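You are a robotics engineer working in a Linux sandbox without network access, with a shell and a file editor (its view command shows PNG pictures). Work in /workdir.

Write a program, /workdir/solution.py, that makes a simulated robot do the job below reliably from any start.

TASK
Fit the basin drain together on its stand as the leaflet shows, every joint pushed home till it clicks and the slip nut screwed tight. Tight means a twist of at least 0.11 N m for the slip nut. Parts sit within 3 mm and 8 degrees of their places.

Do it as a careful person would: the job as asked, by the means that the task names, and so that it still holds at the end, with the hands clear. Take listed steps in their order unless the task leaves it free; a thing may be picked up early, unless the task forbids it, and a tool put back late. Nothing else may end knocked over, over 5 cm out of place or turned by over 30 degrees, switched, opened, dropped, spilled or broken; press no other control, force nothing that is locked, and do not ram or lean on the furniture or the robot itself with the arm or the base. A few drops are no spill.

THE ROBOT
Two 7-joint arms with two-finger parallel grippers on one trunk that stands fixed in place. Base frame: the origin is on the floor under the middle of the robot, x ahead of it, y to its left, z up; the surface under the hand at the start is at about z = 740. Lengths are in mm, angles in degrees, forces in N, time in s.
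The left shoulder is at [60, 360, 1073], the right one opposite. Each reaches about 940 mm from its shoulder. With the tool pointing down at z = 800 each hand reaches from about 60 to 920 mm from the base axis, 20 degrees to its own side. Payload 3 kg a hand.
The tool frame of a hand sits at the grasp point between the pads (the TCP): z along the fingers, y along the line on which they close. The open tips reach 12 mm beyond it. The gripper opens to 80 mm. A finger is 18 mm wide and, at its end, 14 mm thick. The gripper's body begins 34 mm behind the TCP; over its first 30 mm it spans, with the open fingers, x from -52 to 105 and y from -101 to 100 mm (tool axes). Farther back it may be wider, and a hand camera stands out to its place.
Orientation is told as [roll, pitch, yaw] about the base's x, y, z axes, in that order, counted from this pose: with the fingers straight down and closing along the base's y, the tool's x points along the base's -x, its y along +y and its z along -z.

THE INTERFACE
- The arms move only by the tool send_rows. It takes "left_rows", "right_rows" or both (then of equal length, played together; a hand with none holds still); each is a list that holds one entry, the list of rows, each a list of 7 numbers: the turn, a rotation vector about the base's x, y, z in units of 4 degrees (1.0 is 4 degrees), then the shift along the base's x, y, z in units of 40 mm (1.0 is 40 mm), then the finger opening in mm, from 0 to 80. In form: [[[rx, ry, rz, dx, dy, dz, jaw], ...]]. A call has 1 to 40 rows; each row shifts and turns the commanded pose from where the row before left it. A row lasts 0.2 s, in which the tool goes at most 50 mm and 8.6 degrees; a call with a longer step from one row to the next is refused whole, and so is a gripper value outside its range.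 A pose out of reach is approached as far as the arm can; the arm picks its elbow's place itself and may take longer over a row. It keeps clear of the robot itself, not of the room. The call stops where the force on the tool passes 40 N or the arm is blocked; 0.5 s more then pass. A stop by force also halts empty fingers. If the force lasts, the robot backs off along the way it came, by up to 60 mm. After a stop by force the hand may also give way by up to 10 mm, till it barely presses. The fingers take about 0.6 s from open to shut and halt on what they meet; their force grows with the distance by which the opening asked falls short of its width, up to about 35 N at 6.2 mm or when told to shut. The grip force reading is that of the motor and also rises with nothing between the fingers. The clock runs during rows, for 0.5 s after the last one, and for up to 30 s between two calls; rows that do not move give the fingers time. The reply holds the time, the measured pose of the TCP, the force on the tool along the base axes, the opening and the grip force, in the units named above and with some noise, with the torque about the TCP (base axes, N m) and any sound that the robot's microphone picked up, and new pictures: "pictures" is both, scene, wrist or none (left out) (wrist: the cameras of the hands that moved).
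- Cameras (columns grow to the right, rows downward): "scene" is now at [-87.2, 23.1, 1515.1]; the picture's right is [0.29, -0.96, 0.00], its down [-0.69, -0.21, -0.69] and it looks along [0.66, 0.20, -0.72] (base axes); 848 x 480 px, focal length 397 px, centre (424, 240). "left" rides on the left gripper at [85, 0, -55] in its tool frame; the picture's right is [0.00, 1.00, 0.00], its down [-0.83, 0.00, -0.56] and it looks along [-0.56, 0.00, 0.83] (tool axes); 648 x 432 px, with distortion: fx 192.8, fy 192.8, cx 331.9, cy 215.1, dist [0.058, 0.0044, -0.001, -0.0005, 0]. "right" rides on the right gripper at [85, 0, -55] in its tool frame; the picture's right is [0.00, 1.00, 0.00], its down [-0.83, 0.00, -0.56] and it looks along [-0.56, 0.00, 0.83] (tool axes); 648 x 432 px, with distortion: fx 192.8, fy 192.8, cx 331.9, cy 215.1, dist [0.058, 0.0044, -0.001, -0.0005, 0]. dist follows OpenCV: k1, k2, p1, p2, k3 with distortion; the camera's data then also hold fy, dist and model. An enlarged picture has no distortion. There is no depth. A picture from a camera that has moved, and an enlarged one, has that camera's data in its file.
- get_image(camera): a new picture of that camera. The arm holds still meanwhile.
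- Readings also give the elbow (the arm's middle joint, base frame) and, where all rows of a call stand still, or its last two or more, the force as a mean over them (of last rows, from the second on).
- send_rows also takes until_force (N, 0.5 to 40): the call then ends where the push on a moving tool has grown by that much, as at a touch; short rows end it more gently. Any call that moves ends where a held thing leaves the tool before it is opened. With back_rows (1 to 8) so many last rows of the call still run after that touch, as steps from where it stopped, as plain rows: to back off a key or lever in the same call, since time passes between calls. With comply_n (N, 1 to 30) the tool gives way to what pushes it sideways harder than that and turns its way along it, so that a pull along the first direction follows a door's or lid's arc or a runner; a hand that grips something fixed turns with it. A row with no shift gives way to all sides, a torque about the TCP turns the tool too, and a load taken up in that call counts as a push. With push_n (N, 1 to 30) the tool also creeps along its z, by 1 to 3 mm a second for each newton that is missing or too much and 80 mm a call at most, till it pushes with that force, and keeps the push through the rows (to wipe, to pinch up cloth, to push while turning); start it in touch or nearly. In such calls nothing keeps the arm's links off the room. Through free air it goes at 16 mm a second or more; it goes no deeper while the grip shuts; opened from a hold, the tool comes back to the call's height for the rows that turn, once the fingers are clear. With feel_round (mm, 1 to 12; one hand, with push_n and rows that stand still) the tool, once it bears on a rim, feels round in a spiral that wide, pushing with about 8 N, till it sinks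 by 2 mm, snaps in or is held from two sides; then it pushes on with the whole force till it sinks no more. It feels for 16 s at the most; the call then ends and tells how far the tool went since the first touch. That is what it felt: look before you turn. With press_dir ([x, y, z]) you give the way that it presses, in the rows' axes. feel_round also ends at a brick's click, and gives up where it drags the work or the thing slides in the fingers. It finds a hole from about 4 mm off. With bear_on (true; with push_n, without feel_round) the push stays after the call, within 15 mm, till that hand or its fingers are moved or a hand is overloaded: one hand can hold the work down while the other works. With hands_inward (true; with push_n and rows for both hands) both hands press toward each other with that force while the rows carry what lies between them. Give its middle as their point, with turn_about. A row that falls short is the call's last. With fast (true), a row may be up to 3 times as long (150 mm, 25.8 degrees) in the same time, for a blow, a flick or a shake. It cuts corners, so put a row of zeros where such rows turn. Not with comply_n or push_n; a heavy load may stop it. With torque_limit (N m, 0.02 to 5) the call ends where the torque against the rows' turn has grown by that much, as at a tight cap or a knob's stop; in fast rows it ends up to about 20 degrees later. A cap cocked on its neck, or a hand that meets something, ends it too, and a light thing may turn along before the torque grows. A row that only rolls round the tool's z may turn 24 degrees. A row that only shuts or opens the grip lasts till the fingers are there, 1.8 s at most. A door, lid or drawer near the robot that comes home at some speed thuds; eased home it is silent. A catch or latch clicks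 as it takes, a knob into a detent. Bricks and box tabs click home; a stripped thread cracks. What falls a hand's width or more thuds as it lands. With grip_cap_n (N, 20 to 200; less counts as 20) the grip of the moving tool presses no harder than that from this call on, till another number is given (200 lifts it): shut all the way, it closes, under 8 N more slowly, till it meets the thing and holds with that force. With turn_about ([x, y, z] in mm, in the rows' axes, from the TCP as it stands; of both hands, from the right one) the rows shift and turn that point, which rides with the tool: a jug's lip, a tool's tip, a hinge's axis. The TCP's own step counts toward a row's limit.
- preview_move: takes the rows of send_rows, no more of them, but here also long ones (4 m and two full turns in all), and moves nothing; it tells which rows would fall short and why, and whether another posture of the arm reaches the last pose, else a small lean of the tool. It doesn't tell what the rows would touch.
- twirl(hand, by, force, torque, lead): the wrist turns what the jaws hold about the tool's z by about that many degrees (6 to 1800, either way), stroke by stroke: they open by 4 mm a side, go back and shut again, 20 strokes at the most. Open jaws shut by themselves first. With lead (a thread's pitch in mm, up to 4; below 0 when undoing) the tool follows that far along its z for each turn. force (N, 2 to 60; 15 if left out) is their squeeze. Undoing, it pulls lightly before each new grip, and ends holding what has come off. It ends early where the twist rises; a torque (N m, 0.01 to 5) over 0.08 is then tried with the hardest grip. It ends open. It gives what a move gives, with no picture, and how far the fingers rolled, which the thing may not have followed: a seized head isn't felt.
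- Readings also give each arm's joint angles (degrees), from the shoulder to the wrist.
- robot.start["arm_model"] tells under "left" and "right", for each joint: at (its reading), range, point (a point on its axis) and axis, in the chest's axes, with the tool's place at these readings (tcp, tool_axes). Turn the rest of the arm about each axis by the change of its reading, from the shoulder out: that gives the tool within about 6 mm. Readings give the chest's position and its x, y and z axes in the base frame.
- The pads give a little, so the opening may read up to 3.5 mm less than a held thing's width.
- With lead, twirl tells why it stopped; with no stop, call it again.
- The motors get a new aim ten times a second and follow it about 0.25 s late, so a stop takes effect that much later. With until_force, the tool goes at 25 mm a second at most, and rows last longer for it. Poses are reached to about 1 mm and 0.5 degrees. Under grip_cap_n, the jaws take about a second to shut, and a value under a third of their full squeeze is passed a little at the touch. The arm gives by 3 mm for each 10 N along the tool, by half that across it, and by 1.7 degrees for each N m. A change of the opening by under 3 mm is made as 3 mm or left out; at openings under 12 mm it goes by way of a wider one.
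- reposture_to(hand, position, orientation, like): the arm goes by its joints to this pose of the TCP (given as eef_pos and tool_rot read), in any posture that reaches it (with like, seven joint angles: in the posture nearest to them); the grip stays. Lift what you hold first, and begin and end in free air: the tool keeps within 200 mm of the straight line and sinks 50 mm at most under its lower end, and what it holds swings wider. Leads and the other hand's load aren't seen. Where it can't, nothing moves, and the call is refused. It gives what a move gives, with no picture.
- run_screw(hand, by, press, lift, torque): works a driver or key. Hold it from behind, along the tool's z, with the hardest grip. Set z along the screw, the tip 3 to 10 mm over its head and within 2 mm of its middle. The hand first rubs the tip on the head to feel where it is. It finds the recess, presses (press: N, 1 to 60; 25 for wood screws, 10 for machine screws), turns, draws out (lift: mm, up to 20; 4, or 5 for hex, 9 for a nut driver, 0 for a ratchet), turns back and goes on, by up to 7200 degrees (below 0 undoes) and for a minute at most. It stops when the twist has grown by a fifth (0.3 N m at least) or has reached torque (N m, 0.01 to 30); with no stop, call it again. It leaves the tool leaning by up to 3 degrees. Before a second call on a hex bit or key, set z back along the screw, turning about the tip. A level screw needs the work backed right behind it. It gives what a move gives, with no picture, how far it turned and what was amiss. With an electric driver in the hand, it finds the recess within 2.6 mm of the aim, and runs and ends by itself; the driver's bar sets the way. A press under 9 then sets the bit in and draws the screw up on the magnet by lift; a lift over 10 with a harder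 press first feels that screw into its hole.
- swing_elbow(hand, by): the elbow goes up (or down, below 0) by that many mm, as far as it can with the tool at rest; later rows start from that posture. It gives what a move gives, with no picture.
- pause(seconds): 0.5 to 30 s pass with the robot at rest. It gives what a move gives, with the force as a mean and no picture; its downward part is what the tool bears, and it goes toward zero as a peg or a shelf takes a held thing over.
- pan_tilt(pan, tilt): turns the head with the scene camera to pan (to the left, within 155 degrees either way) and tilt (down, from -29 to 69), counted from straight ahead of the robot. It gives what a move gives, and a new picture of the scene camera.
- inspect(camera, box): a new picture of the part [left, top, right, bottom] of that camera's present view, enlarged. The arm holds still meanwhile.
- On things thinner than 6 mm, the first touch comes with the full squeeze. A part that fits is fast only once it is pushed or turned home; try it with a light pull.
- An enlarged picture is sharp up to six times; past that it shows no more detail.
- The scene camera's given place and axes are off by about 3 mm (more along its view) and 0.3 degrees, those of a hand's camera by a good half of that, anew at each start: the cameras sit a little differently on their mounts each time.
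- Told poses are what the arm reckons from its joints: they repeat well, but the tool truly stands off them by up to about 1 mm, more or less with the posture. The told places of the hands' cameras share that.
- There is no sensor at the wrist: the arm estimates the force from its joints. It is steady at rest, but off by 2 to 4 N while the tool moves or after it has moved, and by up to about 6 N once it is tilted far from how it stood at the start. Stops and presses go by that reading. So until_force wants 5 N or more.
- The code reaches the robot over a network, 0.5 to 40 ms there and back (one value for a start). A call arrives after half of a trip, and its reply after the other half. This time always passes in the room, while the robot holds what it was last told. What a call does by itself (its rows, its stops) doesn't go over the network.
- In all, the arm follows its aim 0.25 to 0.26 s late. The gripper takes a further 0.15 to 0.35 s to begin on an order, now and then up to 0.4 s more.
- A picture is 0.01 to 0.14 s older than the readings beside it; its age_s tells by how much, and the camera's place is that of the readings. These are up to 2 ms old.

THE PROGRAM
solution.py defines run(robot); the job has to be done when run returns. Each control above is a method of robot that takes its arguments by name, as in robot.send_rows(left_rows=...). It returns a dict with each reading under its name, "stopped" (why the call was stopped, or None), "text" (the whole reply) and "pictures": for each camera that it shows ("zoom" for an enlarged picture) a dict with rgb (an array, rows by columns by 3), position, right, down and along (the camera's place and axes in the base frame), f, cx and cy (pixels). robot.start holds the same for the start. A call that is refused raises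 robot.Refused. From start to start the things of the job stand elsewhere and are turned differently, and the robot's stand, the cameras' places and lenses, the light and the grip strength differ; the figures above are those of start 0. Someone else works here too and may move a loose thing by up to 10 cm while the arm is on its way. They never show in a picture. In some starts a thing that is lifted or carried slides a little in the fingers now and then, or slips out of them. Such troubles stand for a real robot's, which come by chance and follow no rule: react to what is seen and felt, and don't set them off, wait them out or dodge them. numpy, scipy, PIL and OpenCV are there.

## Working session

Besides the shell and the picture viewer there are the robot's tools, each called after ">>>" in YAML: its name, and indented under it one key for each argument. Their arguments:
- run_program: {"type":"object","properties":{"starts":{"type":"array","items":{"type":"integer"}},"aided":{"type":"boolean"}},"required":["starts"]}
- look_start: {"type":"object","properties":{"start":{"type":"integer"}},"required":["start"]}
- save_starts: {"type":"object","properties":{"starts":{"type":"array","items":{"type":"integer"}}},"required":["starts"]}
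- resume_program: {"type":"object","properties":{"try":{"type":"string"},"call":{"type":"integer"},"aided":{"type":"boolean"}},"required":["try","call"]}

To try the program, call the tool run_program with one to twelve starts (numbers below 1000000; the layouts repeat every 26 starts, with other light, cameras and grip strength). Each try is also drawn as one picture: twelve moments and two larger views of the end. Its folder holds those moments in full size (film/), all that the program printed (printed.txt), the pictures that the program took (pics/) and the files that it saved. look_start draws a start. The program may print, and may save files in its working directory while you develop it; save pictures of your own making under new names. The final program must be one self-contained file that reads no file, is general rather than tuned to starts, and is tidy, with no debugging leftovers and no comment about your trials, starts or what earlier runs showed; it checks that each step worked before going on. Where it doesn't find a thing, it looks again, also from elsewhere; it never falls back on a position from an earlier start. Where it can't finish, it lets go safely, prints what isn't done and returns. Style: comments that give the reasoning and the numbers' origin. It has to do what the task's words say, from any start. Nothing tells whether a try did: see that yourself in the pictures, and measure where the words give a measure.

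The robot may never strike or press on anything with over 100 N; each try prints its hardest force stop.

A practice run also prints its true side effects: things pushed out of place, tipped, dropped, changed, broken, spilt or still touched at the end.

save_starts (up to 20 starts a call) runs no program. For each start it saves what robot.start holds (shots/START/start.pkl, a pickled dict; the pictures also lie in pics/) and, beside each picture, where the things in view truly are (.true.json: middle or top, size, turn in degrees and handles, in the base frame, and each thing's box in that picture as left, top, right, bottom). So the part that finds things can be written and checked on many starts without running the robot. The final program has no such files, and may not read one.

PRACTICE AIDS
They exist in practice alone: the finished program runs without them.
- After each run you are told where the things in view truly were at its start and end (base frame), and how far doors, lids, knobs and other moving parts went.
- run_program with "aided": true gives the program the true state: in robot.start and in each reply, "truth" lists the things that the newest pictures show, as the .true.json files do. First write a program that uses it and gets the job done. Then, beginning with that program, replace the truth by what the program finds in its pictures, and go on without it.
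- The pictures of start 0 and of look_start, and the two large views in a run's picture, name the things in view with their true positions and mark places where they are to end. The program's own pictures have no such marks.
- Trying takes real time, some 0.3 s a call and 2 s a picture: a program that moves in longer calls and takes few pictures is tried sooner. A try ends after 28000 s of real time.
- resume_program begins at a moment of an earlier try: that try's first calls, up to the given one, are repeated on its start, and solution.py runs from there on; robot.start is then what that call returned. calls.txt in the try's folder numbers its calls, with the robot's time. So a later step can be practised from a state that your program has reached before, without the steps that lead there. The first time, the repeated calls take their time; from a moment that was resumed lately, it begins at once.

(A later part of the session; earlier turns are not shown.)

```bash
cd /workdir; ls dev; wc -l dev/[a-f]_*.py; ls runs | tail -30
```

```text
a_geom.py
b_arm.py
basic.py
both.sh
c_vision.py
cases.pkl
cases.py
d1.py
d2.py
d3.py
d4.py
d5.py
d6.py
d_plan.py
e1.py
e_job.old
e_job.py
ed.py
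f_dev.py
g1.py
g2.py
g3.py
g4.py
g5.py
g6.py
geo0.py
kin.txt
l.sh
last.sh
lg.sh
lib.py
m.png
m0.png
m1.png
m2.png
mk.sh
mkd.sh
mont.py
o1.png
o1.py
o1.txt
o2.png
o2.py
o2.txt
o3.png
o4.png
off.py
p1.py
rec.py
st1.py
st2.py
stop.py
summ.py
t2.py
t3.py
t4.py
t5.py
t6.py
t_arm.py
t_false.py
t_hold.py
t_kin.py
t_part.py
t_plan.py
t_survey.py
tq.sh
x.py
x1.py
x2.py
x3.py
x4.py
x5.py
x6.py
x7.py
   344 dev/a_geom.py
   123 dev/b_arm.py
   246 dev/c_vision.py
   368 dev/d_plan.py
   777 dev/e_job.py
   117 dev/f_dev.py
  1975 total
023_start49
024_start49
025_start49
026_start49
027_start49
028_start49
029_start10
029_start12
029_start14
029_start17
029_start19
029_start22
029_start5
029_start53
029_start6
029_start68
029_start7
029_start8
030_start0
030_start10
030_start11
030_start14
030_start17
030_start19
030_start2
030_start3
030_start4
030_start53
030_start68
030_start9
```

```bash
cd /workdir/dev; sed -n 1,420p e_job.py
```

```text
# ------------------------------------------------------------------------------------------ robot

class Trouble(Exception):
    """A step did not work out; the job takes a fresh look and tries again."""


HANDS = ('left', 'right')
PARKED = {'left': (450, 480, 1170), 'right': (450, -330, 1150)}  # there neither arm hides the bench from the head


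def other(hand):
    return HANDS[hand == 'left']


class Load:
    """A part in a hand: hold is its pose in the tool frame, width the one at which it is gripped."""

    def __init__(self, hand, name, hold, width):
        self.hand, self.name, self.hold, self.width, self.part = hand, name, hold, width, PARTS[name]
        self.tried = False  # whether it has been offered to its joint

    def balls(self):
        return balls_at(self.hold[None], load_balls(self.part))[0]


class Body:
    """The robot's calls, in terms of poses."""

    def __init__(self, robot):
        self.robot, self.now = robot, dict(robot.start)
        chest = pose(np.array(self.now['chest axes']).T, self.now['chest position'])
        self.arms = {hand: Arm(self.now['arm_model'][hand], chest) for hand in HANDS}
        self.lenses = dict(self.now['pictures'])
        self.mounts = {hand: inv(self.tool(hand)) @ self.camera_pose(hand) for hand in HANDS}
        self.jaws = {hand: 80.0 for hand in HANDS}
        self.load = None
        self.heard = ''  # the sounds since this was last emptied

    def camera_pose(self, camera):
        lens = self.lenses[camera]
        return pose(np.array([lens['right'], lens['down'], lens['along']]).T, lens['position'])

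    def tool(self, hand):
        R = Rotation.from_euler('xyz', self.now[hand + '_tool_rot'], degrees=True).as_matrix()
        return pose(R @ TOOL_DOWN, self.now[hand + '_eef_pos'])

    def joints(self, hand):
        return np.array(self.now[hand + '_joint angles'], float)

    def width(self, hand):
        return float(self.now[hand + '_grip_width'])

    def carries(self, hand):
        return self.load is not None and self.load.hand == hand

    def carried(self):
        """The pose of the part that is being carried."""
        return self.tool(self.load.hand) @ self.load.hold

    def hand_balls(self, hand):
        return np.vstack([hand_balls(self.width(hand))] + ([self.load.balls()] if self.carries(hand) else []))

    def balls(self, hand, Q=None):
        """The arm, its hand and its load as balls, as they stand or in each of the postures Q."""
        tools, links = self.arms[hand].balls(self.joints(hand)[None] if Q is None else Q)
        return np.concatenate([links, balls_at(tools, self.hand_balls(hand))], 1)

    def call(self, control, **arguments):
        try:
            reply = getattr(self.robot, control)(**arguments)
        except self.robot.Refused as refusal:
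            raise Trouble(f'{control} was refused: {refusal}') from None
        self.now.update(reply)
        self.heard += ''.join(line for line in reply['text'].splitlines() if line.startswith('heard'))
        if self.load and self.width(self.load.hand) < self.load.width - 12:
            self.load = None
            raise Trouble('the part slipped out of the fingers')
        return reply

    def rows(self, hand, count, turn_by=np.zeros(3), shift_by=np.zeros(3), **options):
        row = [*map(float, turn_by / 4 / count), *map(float, shift_by / 40 / count), float(self.jaws[hand])]
        return self.call('send_rows', **{hand + '_rows': [[row] * count]}, pictures='none', **options)

    def move(self, hand, T, pace=20.0, spin=6.0, about=np.zeros(3), **options):
        """Straight to the pose T, by pace mm or spin degrees a row; tells why the move was stopped, if it was.

        about: the point of the tool frame that goes straight while the tool turns.
        """
        tool = self.tool(hand)
        shift_by, turn_by = gap(tool @ shift(about), T @ shift(about))
        count = int(np.clip(np.ceil(max(norm(shift_by) / pace, norm(turn_by) / spin)), 1, 40))
        if about.any():
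            options['turn_about'] = (tool[:3, :3] @ about).tolist()
        return self.rows(hand, count, turn_by, shift_by, **options)['stopped']

    def aim(self, hand, T, within=0.6, tries=2):
        """Takes out what is left after a move, which ends up to 1 mm and 0.5 degrees off; a degree counts as 2 mm."""
        for _ in range(tries):
            shift_by, turn_by = gap(self.tool(hand), T)
            if max(norm(shift_by), 2 * norm(turn_by)) > within:
                self.move(hand, T)

    def set_jaws(self, hand, opening):
        if opening > 0 and self.carries(hand):
            self.load = None
        if opening != self.jaws[hand]:
            self.jaws[hand] = opening
            self.rows(hand, 1)

    def grip(self, hand, width):
        self.set_jaws(hand, 0)
        if not -5 < self.width(hand) - width < 2:  # the pads give by up to 3.5 mm
            raise Trouble('the fingers did not close on the part')

    def press(self, hand, way, force, count, **options):
        """An arm that presses down also thrusts outward, by 0.3 of the force; leaning the way inward by 0.15 takes that out."""
        outward = unit((self.tool(hand)[:3, 3] - self.arms[hand].points[0]) * [1, 1, 0])
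        self.rows(hand, count, push_n=force, press_dir=unit(way + 0.15 * way[2] * outward).tolist(), **options)

    def swing(self, hand, q):
        """To the posture q, in pieces short enough for the arm to go straight in its joints."""
        start = self.joints(hand)
        change = np.abs(q - start)
        for posture in np.linspace(start, q, 2 + int(change[:6].max() / 50))[1:] if change.max() > 3.5 else ():
            T = self.arms[hand].chain(posture[None])[0][0]
            R = T[:3, :3] @ TOOL_DOWN
            angles = [heading(R[2, :0:-1]), -float(np.degrees(np.arcsin(np.clip(R[2, 0], -1, 1)))), heading(R[:, 0])]
            reply = self.call('reposture_to', hand=hand, position=T[:3, 3].tolist(), orientation=angles, like=posture.tolist())
            if reply['stopped']:
                raise Trouble(reply['stopped'])

    def enlarge(self, camera, low, high):
        """The enlarged picture of what lies between two directions (right, down; per unit of depth)."""
        lens = self.lenses[camera]
        size = lens['rgb'].shape[1::-1]
        low, high = (np.clip(np.array([lens['cx'], lens['cy']]) + lens['f'] * np.array(d), 0, size) for d in (low, high))
        if (high - low).min() < 20:
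            raise Trouble('the camera does not see that place')
        return self.call('inspect', camera=camera, box=[int(c) for c in (*low, *high)])['pictures']['zoom']

    def look(self, hand, P, margin):
        """A view of the hand's camera that holds the points P with margin mm round them."""
        q = place(inv(self.tool(hand) @ self.mounts[hand]), P)
        depth = np.maximum(q[:, 2:], 30)
        picture = self.enlarge(hand, ((q[:, :2] - margin) / depth).min(0), ((q[:, :2] + margin) / depth).max(0))
        return View([picture], hand_shape(self.width(hand) + 1).at(self.tool(hand)))

    def overview(self):
        """The work area from the head, in two enlarged halves: about 0.9 mm a pixel."""
        if norm(np.subtract(self.now['head pan, tilt'], (0, 42))) > 1:
            self.lenses['scene'] = self.call('pan_tilt', pan=0, tilt=42)['pictures']['scene']
        return View([self.enlarge('scene', (left, -0.18), (left + 0.665, 0.196)) for left in (-0.82, -0.34)])


# -------------------------------------------------------------------------------------- workplace

FOUND, SURE = 0.38, 0.5  # merits: what counts as having seen a part, and as leaving no doubt
WORK_AREA = (480, -320, 1150, 830)  # of the bench, as (x, y, x, y)
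LOOKOUTS = (('left', 230), ('left', 540), ('right', -90))  # each hand sees a strip of it 440 mm wide
# The surest first: what is found is left out of the picture when the next is sought.
SEARCH_ORDER = ('medium pipe', 'long pipe', 'short pipe', 'cap', 'trap', 'stand', 'tee', 'adapter', 'leaflet', 'slip nut', 'tailpiece')


class Workplace(Body):
    """Knows what stands where, and moves the arms round it."""

    def __init__(self, robot):
        super().__init__(robot)
        self.parts = dict(PARTS)  # the stand's entry grows by what is fitted
        self.at = {}              # the poses of the stand, the leaflet and the loose parts
        self.fitted = {}          # the fitted parts' poses in the stand's frame
        self.lost = set()         # what the hands' cameras have to seek, as the head missed it or was wrong about it
        self.rough = set()        # what only the head has seen: its camera is off by up to 25 mm on the bench
        self.bias = np.zeros(3)   # that error, as far as the hands' cameras have shown it
        self.slack = 0.0          # how much of the room wanted the present plan gives up
        self.wall = self.front = self.stand_home = None

    def attach(self, name, seat):
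        self.fitted[name] = seat
        self.parts['stand'] = make_stand(self.assembly())

    def assembly(self, *but):
        return sum((PARTS[name].shape.at(T) for name, T in self.fitted.items() if name not in but), Shape())

    def shapes(self, *but):
        return [self.parts[name].shape.at(T) for name, T in self.at.items() if name not in but]

    def others(self, *but):
        return sum(self.shapes(*but), Shape())

    def room(self, hand, *but, also=(), slack=0.0):
        clutter = Shape().box([450, -900, BENCH_Z], [1200, -330, BENCH_Z + 100])  # somebody else's things lie there
        return Room([*self.shapes(*but), *also, clutter, Balls(self.balls(other(hand))[0])], self.wall or np.inf, self.slack + slack)

    def travel(self, hand, q):
        route = find_route(self.arms[hand], self.room(hand), self.joints(hand), q, self.hand_balls(hand))
        if route is None:
            raise Trouble('no free way for the arm')
        for posture in route:
            self.swing(hand, posture)

    def park(self, hand, spot=None):
        """Takes the arm out of the head's view; but a load stays low over the bench, in case it should slip."""
        T = self.tool(hand)
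        if self.wall is None and T[1, 3] > 600:  # it may start between two studs of the wall: straight out of there first
            self.move(hand, moved(T, (600 - T[1, 3]) * EY))
        if not self.carries(hand):
            return self.travel(hand, self.arms[hand].solve(pose(TOOL_DOWN, spot or PARKED[hand])[None])[0][0])
        side = self.wall - 190 if hand == 'left' else -210
        tools = np.array([pose(R, (self.front + x, side, z)) for R in (T[:3, :3], TOOL_DOWN) for x in (120, 170) for z in range(860, 1100, 40)])
        costs, postures = rate(self.arms[hand], self.room(hand, slack=-15), [(tools, self.hand_balls(hand))])
        if np.isfinite(costs).any():
            self.travel(hand, postures[(costs + tools[:, 2, 3] / 100).argmin()])

    def find(self, view, name, area, merits):
        """Searches the area for the thing.  It keeps its old place unless it shows better elsewhere: it may just be hidden."""
        if name != 'leaflet':  # only that stands beyond the hands' reach
            area = (*area[:2], min(area[2], 1000), area[3])
        T, merit = search(view, self.parts[name], self.others(name), area)
        if merit >= np.clip(merits[name] + 0.1, FOUND, SURE):
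            self.at[name], merits[name] = T, merit
            self.rough.add(name)
        return merit

    def survey(self):
        """Parks the arms and finds every thing afresh, as somebody may have moved it; with a load, only the stand."""
        for hand in HANDS:
            self.park(hand)
        view = self.overview()
        view.eye += self.bias
        names = ['stand'] if self.load else [name for name in SEARCH_ORDER if name not in self.fitted]
        merits = dict.fromkeys(names, 0.0)
        for name in filter(self.at.__contains__, names):
            seen, merits[name] = confirm(view, self.parts[name], self.at[name], self.others(name), reach=9.0)
            if merits[name] >= SURE and norm(gap(self.at[name], seen)[0]) > 6:
                self.at[name] = seen
                self.rough.add(name)
        for name in names:
            if merits[name] < SURE and self.find(view, name, WORK_AREA, merits) > SURE + 0.15:
                self.lost.discard(name)
        if self.wall is None:
            self.wall = wall_line(view, self.others())
        self.lost |= set(names) - set(self.at)
        for hand, y in LOOKOUTS:
            missing = [name for name in names if name in self.lost]
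            if missing and not self.carries(hand):
                self.park(hand, (600, y, 1120))
                area = (WORK_AREA[0], y - 220, WORK_AREA[2], y + 220)
                view = self.look(hand, np.array([[x, side, BENCH_Z] for x in (520, 950) for side in area[1::2]]), 30)
                self.lost -= {name for name in missing if self.find(view, name, area, merits) >= SURE}
                self.park(hand)
        self.need('stand', 'leaflet')
        if self.stand_home is None:
            with contextlib.suppress(Trouble):  # this shows the head's error before a hand comes near to anything
                self.see_stand('left', PARTS['stand'].shape.skin())
            self.stand_home, self.front = self.at['stand'], self.others().skin()[:, 0].min()

    def need(self, *names):
        for name in names:
            if name not in self.at:
                raise Trouble(f'the {name} is nowhere to be seen')

    def note(self, name, T):
        """Takes down a pose seen by a hand.  What the head got wrong here, it got wrong for the neighbours too."""
        error = gap(self.at[name], T)[0] * [1, 1, 0]
        if name in self.rough and norm(error) < (15 if self.bias.any() else 45):  # more than that, and it was moved
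            self.bias += error
            self.wall += error[1]
            for neighbour in self.rough:
                self.at[neighbour] = moved(self.at[neighbour], error)
        self.rough.discard(name)
        self.lost.discard(name)
        self.at[name] = T

    def see_part(self, hand, name):
        """Refines the pose of a part on the bench with the hand's camera."""
        part, was = PARTS[name], self.at[name]
        x, y, _ = place(was, part.middle[None])[0]
        view = self.look(hand, place(was, part.skin), 22)
        T, merit = search(view, part, self.others(name), (x - 25, y - 25, x + 26, y + 26), expected=was)
        if merit < FOUND:
            del self.at[name]
            self.lost.add(name)
            raise Trouble(f'the {name} is not where it was')
        self.note(name, part.nearest(T, was))

    def see_stand(self, hand, near, margin=50, turned=1.0):
        """Refines the stand's pose with the hand's camera, by what lies round the points near (in its frame).

        turned: by how many degrees its heading may be off.
        """
        T = self.at['stand']
        T = shift([*T[:2, 3], BENCH_Z]) @ turn(EZ, heading(T[:3, 0]))
        view = self.look(hand, place(T, near), margin)
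        others = self.others('stand') + (self.load.part.shape.at(self.carried()) if self.load else Shape())
        shape, pivot = self.parts['stand'].shape, place(T, near).mean(0)

        def fit(guess):
            return settle(view, shape, guess, (10, 10, 2, 0.1, 0.1, turned), others, 7.0, pivot=pivot)

        slides = np.mgrid[-36:37:3.0, -36:37:3.0, 0:1].reshape(3, -1).T
        P, across = view.outline(shape.at(T), others)
        slide = slides[view.along_creases(view.creases(pivot), P, across, slides).argmax()] if len(P) else slides[0]
        still, slid = fit(T), fit(moved(T, slide))
        T, edges = slid if slid[1] > still[1] + 0.03 else still
        if edges < 0.4:
            raise Trouble('the stand is not where it was')
        self.note('stand', T)
        return view

    def see_joint(self, hand, name):
        """Where the part has to go, going by what it is fitted onto: the parts sit up to 2 degrees askew in each other."""
        joint = JOINTS[name]
        if name == 'tee':  # it stays as it is turned, and half a degree is 2 mm at the trap's far end
            self.see_stand(hand, PARTS['stand'].shape.skin(), 10)
        view = self.see_stand(hand, place(joint.seat, PARTS[name].skin), turned=0.01 if name == 'tee' else 1.0)
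        stand = self.at['stand']
        if joint.onto == 'stand':
            return stand @ joint.seat
        mouth, was = place(stand, joint.mouth(PARTS[name])[None]), stand @ self.fitted[joint.onto]
        others = self.others('stand') + self.assembly(joint.onto).at(stand) + PARTS[name].shape.at(self.carried())
        T = settle(view, PARTS[joint.onto].shape, was, (1.2, 1.2, 1.2, 2, 2, 2), others, 3.0, pivot=mouth[0])[0]
        way, tilt = stand[:3, :3] @ joint.way, gap(was, T)[1]
        tilt -= way * (tilt @ way)
        # The joint's play takes up the first degree, so that the errors don't add up along the drain.
        return moved(turn(unit(tilt), max(norm(tilt) - 1, 0), mouth[0]) @ stand @ joint.seat, (place(T @ inv(was), mouth) - mouth)[0])

    def see_hold(self):
        """Refines the load's pose in the hand, and tells whether it was seen to sit much as reckoned.

        Between flat pads a part can slide and swivel, but hardly move across them.
        """
        load, tool = self.load, self.tool(self.load.hand)
        view = self.look(load.hand, place(self.carried(), load.part.skin), 15)

        def in_sight(T):
            return view.outline(load.part.shape.at(T), Shape())

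        def fit(hold, reach, play=(5, 2, 5, 1.5, 6, 3)):
            """Far from the old hold it has to fit better; and it gains nothing by showing little of the part."""
            T, edges = settle(view, load.part.shape, tool @ hold, play, Shape(), reach, tool[:3, :3], tool[:3, 3])
            edges *= min(len(in_sight(T)[0]) / (0.8 * len(in_sight(self.carried())[0]) + 1), 1)
            return edges - 0.002 * norm(gap(self.carried(), T)[1]), edges, inv(tool) @ T

        def best(fits):
            return max(fits, key=lambda result: result[0])

        creases, guesses = view.creases(tool[:3, 3]), []
        slides = np.mgrid[-24:25:3.0, 0:1, -24:25:3.0].reshape(3, -1).T
        for angle in range(-60, 61, 4):
            hold = turn(EY, angle) @ load.hold
            P, across = in_sight(tool @ hold)
            if len(P):
                scores = view.along_creases(creases, P[::2], across[::2], slides @ tool[:3, :3].T) * np.sqrt(len(P))
                guesses.append((scores.max(), moved(hold, slides[scores.argmax()])))
        guesses.sort(key=lambda guess: -guess[0])
        shifted = best(fit(hold, 6) for hold in [load.hold] + [hold for _, hold in guesses[:4]])
        for _ in range(3):  # a rim may have been taken for its neighbour: a little nearer or farther, or swivelled, may fit better
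            hold, sight = shifted[2], unit(place(shifted[2], load.part.middle[None])[0] - HAND_CAMERA)
            better = best(fit(moved(turn(EY, angle, hold[:3, 3]) @ hold, by * sight), 3) for angle, by in ((-4, 0), (4, 0), (0, -5), (0, 5)))
            if better[0] < shifted[0] + 0.005:
                break
            shifted = better
        still = fit(load.hold, 3, (2, 2, 2, 1, 1, 1))
        _, edges, hold = shifted if shifted[0] > still[0] + 0.04 else still
        if edges < 0.4:
            return False
        shift_by, turn_by = gap(load.hold, hold)
        load.hold = load.part.nearest(hold, load.hold)
        return norm(shift_by) < 3 and norm(turn_by) < 2


# -------------------------------------------------------------------------------------------- job

class Job(Workplace):
    def __init__(self, robot):
        super().__init__(robot)
        self.retreats = {}  # for a hand that is in among things, the pose from which it came
        self.cleared = set()  # the parts that have been moved out of the way

    def approach(self, hand, T):
        """From the hover to a pose next to things: slowly, so that a touch ends the move gently."""
        self.move(hand, backed(T, HOVER - 15))
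        self.retreats[hand] = self.tool(hand)
        if self.move(hand, T, until_force=14):
            raise Trouble('the hand met something on its way')
        self.aim(hand, T, 1.0)

    def let_go(self, hand):
        self.set_jaws(hand, min(80.0, self.width(hand) + 16))
        self.move(hand, backed(self.tool(hand), BACK_OFF))
        self.retreats.pop(hand, None)

    def back_away(self):
        """Brings the hands out from among things; a carried part stays in its hand."""
        for hand in sorted(self.retreats, reverse=True):
            if not self.carries(hand) and self.jaws[hand] == 0 and self.width(hand) > 10:
                self.set_jaws(hand, min(80.0, self.width(hand) + 16))
            self.move(hand, self.retreats.pop(hand), pace=8)

    # ---- taking a part

    def stand_places(self, name):
        """Where the stand may be for this joint, with a cost.  For a level one it can be drawn toward the right arm, and back."""
        stand = self.at['stand']
        places = [(stand, 0.0)]
        feet = np.mgrid[-70:276:23, -65:66:26, 15:16].reshape(3, -1).T
        for angle in (0, -25, -50) if JOINTS[name].level else ():
            for by in (35, 70, 105):
                T = moved(stand, (stand @ turn(EZ, angle))[:3, 0] * by)
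                if self.others('stand', name).distance(place(T, feet)).min() < 8:
                    break
                places.append((T, 0.5 + by / 100))
        return places

    def rate_fits(self, hand, name, rate_at):
        """For each place of the stand: that place, and what rate_at(arm, room, seat, stations) says with its cost added."""
        joint = JOINTS[name]
```

```bash
cd /workdir/dev; sed -n 420,780p e_job.py
```

```text
        joint = JOINTS[name]
        for stand, extra in self.stand_places(name) if hand == 'right' or not joint.level else ():  # the left one holds the stand
            room = self.room(hand, name, 'stand', also=[self.parts['stand'].shape.at(stand)], slack=SLACK if self.load else 0.0)
            stations = functools.partial(fit_stations, way=stand[:3, :3] @ joint.way, depth=joint.depth)
            costs, *rest = rate_at(self.arms[hand], room, stand @ joint.seat, stations)
            yield stand, costs + extra, *rest

    def fit_costs(self, hand, name):
        """What it costs that hand to fit the part, for each kind of grasp."""
        grasps = grasps_of(name)
        rated = self.rate_fits(hand, name, lambda arm, room, seat, stations: rate_grasps(arm, room, grasps, seat[None], stations))
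        return grasps.by_kind(np.min([np.full(len(grasps.poses), np.inf)] + [costs[0] for _, costs, _ in rated], axis=0))

    def plan(self, name, to_fit=True, drag=False):
        """Where nothing can be done with all the room wanted, some of that is given up."""
        for self.slack in (0.0, SLACK):
            costs = {hand: self.fit_costs(hand, name) if to_fit else np.zeros(grasps_of(name).kinds.max() + 1) for hand in HANDS}
            if any(np.isfinite(costs[hand]).any() for hand in HANDS):
                rooms = {hand: self.room(hand, name) for hand in HANDS}
                plan = (plan_drag if drag else plan_pick)(self.arms, rooms, name, self.at[name], costs, self.front)
                if plan:
                    return plan
        return None

    def make_way(self, name):
        """Where no grasp serves: clears away the nearest loose part if those are to blame, else draws the part aside."""
        loose = {part: self.at.pop(part) for part in list(self.at) if part in JOINTS and part != name}
        blocked = self.plan(name) is not None
        self.at.update(loose)
        if blocked:
            ends = place(np.array([self.at[name], self.at['stand'] @ JOINTS[name].seat]), PARTS[name].middle[None])[:, 0]
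            for part in sorted(loose, key=lambda part: PARTS[part].shape.at(loose[part]).distance(ends).min()):
                if part not in self.cleared and self.plan(part, to_fit=False):
                    self.cleared.add(part)
                    self.take(part, to_fit=False)
                    return self.put_down()
        plan = self.plan(name, drag=True)
        if plan is None:
            raise Trouble(f'no way to take the {name}')
        hand, hold, pull, posture = plan
        self.set_jaws(hand, ASTRIDE)
        self.travel(hand, posture)
        self.see_part(hand, name)
        self.move(hand, backed(self.at[name] @ hold, 25))
        self.retreats[hand] = moved(self.tool(hand), 30 * EZ)
        self.move(hand, moved(self.at[name] @ hold, -8 * EZ), pace=2, until_force=5)
        self.press(hand, -EZ, 5, 30, shift_by=pull)
        self.retreats[hand] = moved(self.tool(hand), 60 * EZ)
        self.at[name] = moved(self.at[name], pull)
        self.back_away()
        self.survey()

    def take(self, name, to_fit=True):
        """Picks the part up.  Where that grasp doesn't serve to fit it, gives the poses to put it down in."""
        grasps = grasps_of(name)
        for _ in range(5):
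            self.need(name)
            plan = self.plan(name, to_fit)
            if plan is None:
                self.make_way(name)
                continue
            hand, index, posture, places = plan
            width = grasps.widths[index]
            self.park(other(hand))
            self.set_jaws(hand, open_for(width))
            self.travel(hand, posture)
            self.see_part(hand, name)
            tool = self.at[name] @ grasps.poses[index]
            shift_by, turn_by = gap(self.tool(hand), backed(tool, HOVER))
            costs = rate(self.arms[hand], self.room(hand, name, slack=SLACK), pick_stations(tool[None], width))[0]
            if norm(shift_by) < 25 and norm(turn_by) < 12 and np.isfinite(costs[0]):
                break
        else:
            raise Trouble(f'no settled way to take the {name}')
        self.approach(hand, tool)
        self.grip(hand, width)
        self.load = Load(hand, name, inv(self.tool(hand)) @ self.at.pop(name), width)
        del self.retreats[hand]
        self.move(hand, moved(self.tool(hand), 40 * EZ), pace=10)
        self.see_hold()
        return places

    def put_down(self, places=None):
        """Sets the load down in the first of the poses that the arm manages well, or wherever there is room."""
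        load, hand = self.load, self.load.hand
        room = self.room(hand, slack=SLACK)
        anywhere = places is None
        if anywhere:
            places = np.concatenate(list(spare_places(room, load.part, self.front)))
        alike = grasps_of(load.name).alike
        tools = (places[:, None] @ alike).reshape(-1, 4, 4) @ inv(load.hold)
        costs, postures = rate(self.arms[hand], room, pick_stations(moved(tools, (8 if anywhere else 2) * EZ), load.width)[::-1])
        costs += np.repeat(np.linspace(0, 1.5, len(places)), len(alike))
        if not np.isfinite(costs).any():
            if anywhere:
                raise Trouble(f'no place to put the {load.name} down')
            return self.put_down()
        goal = tools[costs.argmin()] @ load.hold
        self.travel(hand, postures[costs.argmin()])
        self.see_hold()
        tool = load.part.nearest(goal, self.carried()) @ inv(load.hold)
        if not self.move(hand, moved(tool, 12 * EZ), pace=5, until_force=10):
            self.move(hand, moved(tool, -8 * EZ), pace=2, until_force=5)
        self.at[load.name] = goal
        self.let_go(hand)
        self.park(hand)

    # ---- fitting it

    def steady_stand(self, stand, keep_clear):
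        """The left hand takes the tee, as the stand slides at 5 N, and draws the stand to the pose given."""
        grasps, tee = grasps_of('tee'), self.fitted['tee']
        drawn = gap(self.at['stand'], stand)[0] * [1, 1, 0]
        room = self.room('left', also=[Balls(balls - [*drawn, -10]) for balls in keep_clear])
        costs, postures = rate_grasps(self.arms['left'], room, grasps, (self.at['stand'] @ tee)[None],
                                      lambda tools, width: pick_stations(tools, width)[:3])
        index = (costs[0] + np.abs(grasps.poses[:, 2, 3] - 7.2) / 60).argmin()  # best at the height of the push
        if np.isinf(costs[0, index]):
            raise Trouble('no way to hold the stand')
        self.set_jaws('left', open_for(grasps.widths[index]))
        self.travel('left', postures[0, index])
        self.see_stand('left', place(tee, PARTS['tee'].skin))
        self.approach('left', self.at['stand'] @ tee @ grasps.poses[index])
        self.grip('left', grasps.widths[index])
        self.draw_stand(drawn)

    def draw_stand(self, by):
        """Slides the stand, which the left hand holds."""
        if norm(by) > 20:
            was = self.tool('left')
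            self.move('left', moved(was, by * [1, 1, 0]), pace=5, until_force=20)
            by = gap(was, self.tool('left'))[0] * [1, 1, 0]
            self.at['stand'], self.retreats['left'] = moved(self.at['stand'], by), moved(self.retreats['left'], by)

    def vantage(self, tool, posture):
        """A posture near the tool's pose from which its camera sees the joint past the load and the fingers."""
        load, hand = self.load, self.load.hand
        stand, seated = self.parts['stand'].shape.at(self.at['stand']), load.part.shape.at(self.at['stand'] @ JOINTS[load.name].seat)
        steps = np.array([tool[:3, :3] @ [0, side, -back] + up * EZ
                          for back in (0, 70, 140) for side in (0, -60, 60, -110, 110) for up in (0, 50)])
        tools = moved(np.tile(tool, (len(steps), 1, 1)), steps)
        postures, free = self.arms[hand].solve(tools, posture)
        room = self.room(hand)
        free &= room.clearance(self.arms[hand].balls(postures)[1]) > 0
        for share in (0.25, 0.5, 0.75, 1.0):  # the way from there to the joint is straight
            free &= room.around(moved(tools, (share - 1) * steps), self.hand_balls(hand)) > 8

        def in_sight(i):
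            camera = tools[i] @ self.mounts[hand]
            P = stand.outline(camera[:3, 3])[0]
            P = P[seated.distance(P) < 35]
            q = place(inv(camera), P)
            screen = (hand_shape(load.width) + load.part.shape.at(load.hold)).at(tools[i]) + self.others('stand')
            seen = (np.abs(q[:, :2]) < q[:, 2:] * [1.3, 0.9]).all(1) & ~screen.hides(P, camera[:3, 3])
            return seen.mean() - (norm(steps[i]) + 3 * steps[i] @ self.arms[hand].whim[0]) / 600

        return postures[max(np.flatnonzero(free), key=in_sight, default=0)]

    def bring(self):
        """Carries the load to where its hand sees the joint; False if it can't be fitted as it is held."""
        load, hand = self.load, self.load.hand

        def rate_at(arm, room, seat, stations):
            path = stations(seat @ grasps_of(load.name).alike @ inv(load.hold), load.width)
            return *rate(arm, room, path), np.array([tools for tools, _ in path])

        options = [(costs.min(), stand, postures[costs.argmin()], paths[:, costs.argmin()])
                   for stand, costs, postures, paths in self.rate_fits(hand, load.name, rate_at)]
        cost, stand, posture, path = min(options, key=lambda option: option[0], default=(np.inf, None, None, None))
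        if np.isinf(cost):
            return False
        if JOINTS[load.name].level:
            self.park(hand)
            self.steady_stand(stand, self.balls(hand, self.arms[hand].solve(path, posture)[0]))
        self.travel(hand, self.vantage(path[0], posture))
        return True

    def line_up(self, seat, way):
        """Holds the load before its joint; gives the tool's pose at home, and whether the load had shifted in the fingers."""
        load = self.load
        for looks in range(4):
            home = load.part.nearest(seat, self.carried()) @ inv(load.hold)
            self.move(load.hand, moved(home, -(JOINTS[load.name].depth + STAND_OFF) * way), pace=12)
            self.retreats[load.hand] = self.tool(load.hand)
            if self.see_hold():
                return load.part.nearest(seat, self.carried()) @ inv(load.hold), looks > 0
        raise Trouble(f'the {load.name} does not keep still in the fingers')

    def feel_in(self, seat, way):
        """Feels for the way in by light touches, which drag nothing sideways; gives the tool's pose at home.

        A joint takes a part that is up to 0.9 mm off.  The spots lie 1.1 mm apart, like a sunflower's
        seeds.  The part may shift in the fingers meanwhile, so it is looked at again after every five
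        touches, and when it sticks half way.
        """
        hand, depth, across = self.load.hand, JOINTS[self.load.name].depth, np.array(square_to(way))
        k, stuck = 0, False
        for _ in range(30):
            if k % 5 == 0 or stuck:
                home, shifted = self.line_up(seat, way)
                if shifted:
                    k, stuck = 0, False
            aim = moved(home, 0.62 * np.sqrt(k) * np.array([np.cos(2.4 * k), np.sin(2.4 * k)]) @ across)
            self.move(hand, moved(aim, -(depth + 4) * way), pace=5)
            self.aim(hand, moved(aim, -(depth + 4) * way), 0.8 if k else 0.5)
            self.move(hand, moved(aim, 2 * way), pace=0.8, until_force=6)  # faster, and the lag would add 10 N
            short = gap(self.tool(hand), home)[0] @ way
            if short < (depth - 5 if stuck else 7):
                return home
            stuck = short < depth - 5
            k += not stuck
        raise Trouble(f'the {self.load.name} found no way in')

    def click(self, home, way):
        """Pushes till the joint clicks and stays so; tells whether it did."""
        load, hand = self.load, self.load.hand

        def is_fast():
            return self.heard.rfind('snap') > self.heard.rfind('pop')

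        for attempt in range(3):
            if attempt:  # let go, the part finds the socket's line; and taken higher, the fingertips can't be what bears
                self.set_jaws(hand, self.width(hand) + 8)
                self.move(hand, moved(self.tool(hand), -2 * way))
                self.grip(hand, load.width)
                self.load, load.hold = load, inv(self.tool(hand)) @ moved(self.tool(hand) @ load.hold, 2 * way)
            for force in (18, 30, 30):  # a joint takes up to 25 N, and friction some more
                if not is_fast():
                    self.press(hand, way, force, 8)
            if attempt and not is_fast():
                self.rows(hand, 4, shift_by=2 * way)  # up to 7 N more
            self.press(hand, way, 5, 8)  # else the arm would spring forward when the fingers open
            if is_fast() or gap(self.tool(hand), home)[0] @ way > 5 + 2 * attempt:  # jammed that far out, it would fall if let go
                break
        return is_fast()

    def push_home(self):
        load, hand, joint = self.load, self.load.hand, JOINTS[self.load.name]
        seat = self.see_joint(hand, load.name)  # joint and load are seen with one camera held one way, so that its errors cancel
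        way = (seat @ inv(joint.seat))[:3, :3] @ joint.way
        load.tried, self.heard = True, ''
        home = self.feel_in(seat, way)

        def short_by():
            return gap(self.tool(hand), home)[0] @ way

        self.retreats[hand] = moved(self.tool(hand), (short_by() - joint.depth - STAND_OFF) * way)
        for _ in range(5) if load.name == 'tee' and 'snap' not in self.heard else ():
            astray = gap(self.tool(hand), home)[1][2]
            if abs(astray) > 0.2:
                self.move(hand, turn(EZ, astray, self.carried()[:3, 3]) @ self.tool(hand))
        if load.name == 'tailpiece':
            self.press(hand, way, 8, 10)
        if not (self.click(home, way) if joint.clicks else load.name == 'slip nut' or short_by() < 4):
            raise Trouble(f'the {load.name} did not go home')
        self.attach(load.name, NUT_LOOSE if load.name == 'slip nut' else joint.seat)
        self.let_go(hand)
        if joint.level:
            self.park(hand)
            self.draw_stand(gap(self.at['stand'], self.stand_home)[0])
            self.let_go('left')

    def fit(self, name):
        if self.load and (self.load.name != name or self.load.tried and self.see_hold()):
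            self.put_down()  # it did not go in though no shift shows; the bench sets it straight
        for _ in range(4):
            places = None if self.load else self.take(name)
            if places is None and self.bring():
                return self.push_home()
            self.put_down(places)
        raise Trouble(f'no grasp serves to fit the {name}')

    # ---- screwing the nut down

    def see_nut(self, hand):
        """Refines the stand's pose, and tells how far the nut has gone down the thread."""
        nut = PARTS['slip nut']
        view = self.see_stand(hand, place(NUT_LOOSE, nut.skin), turned=4.0)
        rest = make_stand(self.assembly('slip nut')).shape.at(self.at['stand'])
        fits = [settle(view, nut.shape, self.at['stand'] @ NUT_LOOSE @ shift(-down * EZ), (0.5, 0.5, 5, 0.3, 0.3, 0.1), rest, 4.0)
                for down in (0, NUT_TRAVEL / 2, NUT_TRAVEL)]
        T, edges = max(fits, key=lambda result: result[1])
        if edges < 0.4:
            raise Trouble('the slip nut is not on its thread')
        self.attach('slip nut', shift([*NUT_LOOSE[:2, 3], (inv(self.at['stand']) @ T)[2, 3]]))
        return NUT_LOOSE[2, 3] - self.fitted['slip nut'][2, 3]

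    def wind(self, hand, first, arc, down):
        """Turns the nut on by some 300 degrees, in strokes from the pose first less down; tells whether it came tight.

        The torque's reading wanders by up to 0.3 N m, so a rise of 0.4 N m is at least the 0.11 asked.
        It counts only where it stops two strokes running at their outset.  They are slow, as the stop
        comes 0.25 s late, and from about 1 N m on the stand turns along.
        """
        axis, stalls, turned = NUT_AHEAD * EZ, 0, 0.0
        self.approach(hand, moved(first, -down * EZ))
        for _ in range(300 // arc + 4):
            self.grip(hand, 54)
            start = self.tool(hand)
            stopped = self.move(hand, turn(EZ, -arc, place(start, axis[None])[0]) @ start, spin=2, about=axis, torque_limit=0.4)
            angle = norm(gap(start, self.tool(hand))[1])
            turned, stalls = turned + angle, stalls + 1 if stopped and angle < 12 else 0
            self.set_jaws(hand, NUT_OPEN)
            self.move(hand, moved(first, -min(down + NUT_PITCH * turned / 360, NUT_TRAVEL) * EZ), about=axis)
            if stalls == 2 or turned > 280 and not stopped:
                break
        self.back_away()
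        return stalls == 2

    def tighten(self):
        def centre():  # high on the nut: the adapter's collar below is just as wide
            return place(self.at['stand'] @ NUT_LOOSE, np.zeros((1, 3)))[0] * [1, 1, 0] + (BENCH_Z + NUT_LOOSE[2, 3] + 14) * EZ

        stand = make_stand(self.assembly('slip nut')).shape.at(self.at['stand'])
        for self.slack in (0.0, SLACK):
            plan = plan_strokes(self.arms, {hand: self.room(hand, 'stand', also=[stand]) for hand in HANDS}, centre())
            if plan:
                break
        else:
            raise Trouble('no way to turn the slip nut')
        hand, first, arc, posture = plan
        was, stalled = centre(), False
        self.travel(hand, posture)
        for _ in range(8):  # the strokes nudge the stand, so it is looked at again and again
            self.set_jaws(hand, 72)
            down = float(np.clip(self.see_nut(hand), 0, NUT_TRAVEL))
            if stalled and down > NUT_TRAVEL - 2.5:
                return
            stalled = self.wind(hand, moved(first, centre() - was), arc, down)
        raise Trouble('the slip nut did not come tight')

    # ---- the whole

    def persist(self, step, tries=8):
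        """Does a step after a fresh look at the bench, again if need be; gives what stands in its way, or None."""
        chance = np.random.default_rng(0)
        for failures in range(tries):
            for arm in self.arms.values():  # one failure may be bad luck; after two, other grasps and views are tried
                arm.whim = chance.normal(0, 0.35, (3, 3)) * (failures > 1)
            try:
                self.back_away()
                self.survey()
                return step()
            except Trouble as trouble:
                last = trouble
        return last


def run(robot):
    job = Job(robot)
    steps = [(f'fit the {name}', functools.partial(job.fit, name)) for name in JOINTS]
    steps.insert(list(JOINTS).index('slip nut') + 1, ('tighten the slip nut', job.tighten))
    for done, (_, step) in enumerate(steps):
        trouble = job.persist(step)
        if trouble:
            print(f'Stopped, as {trouble}.  Not done:', '; '.join(words for words, _ in steps[done:]))
            break
    job.persist(lambda: job.load and job.put_down(), tries=2)
```

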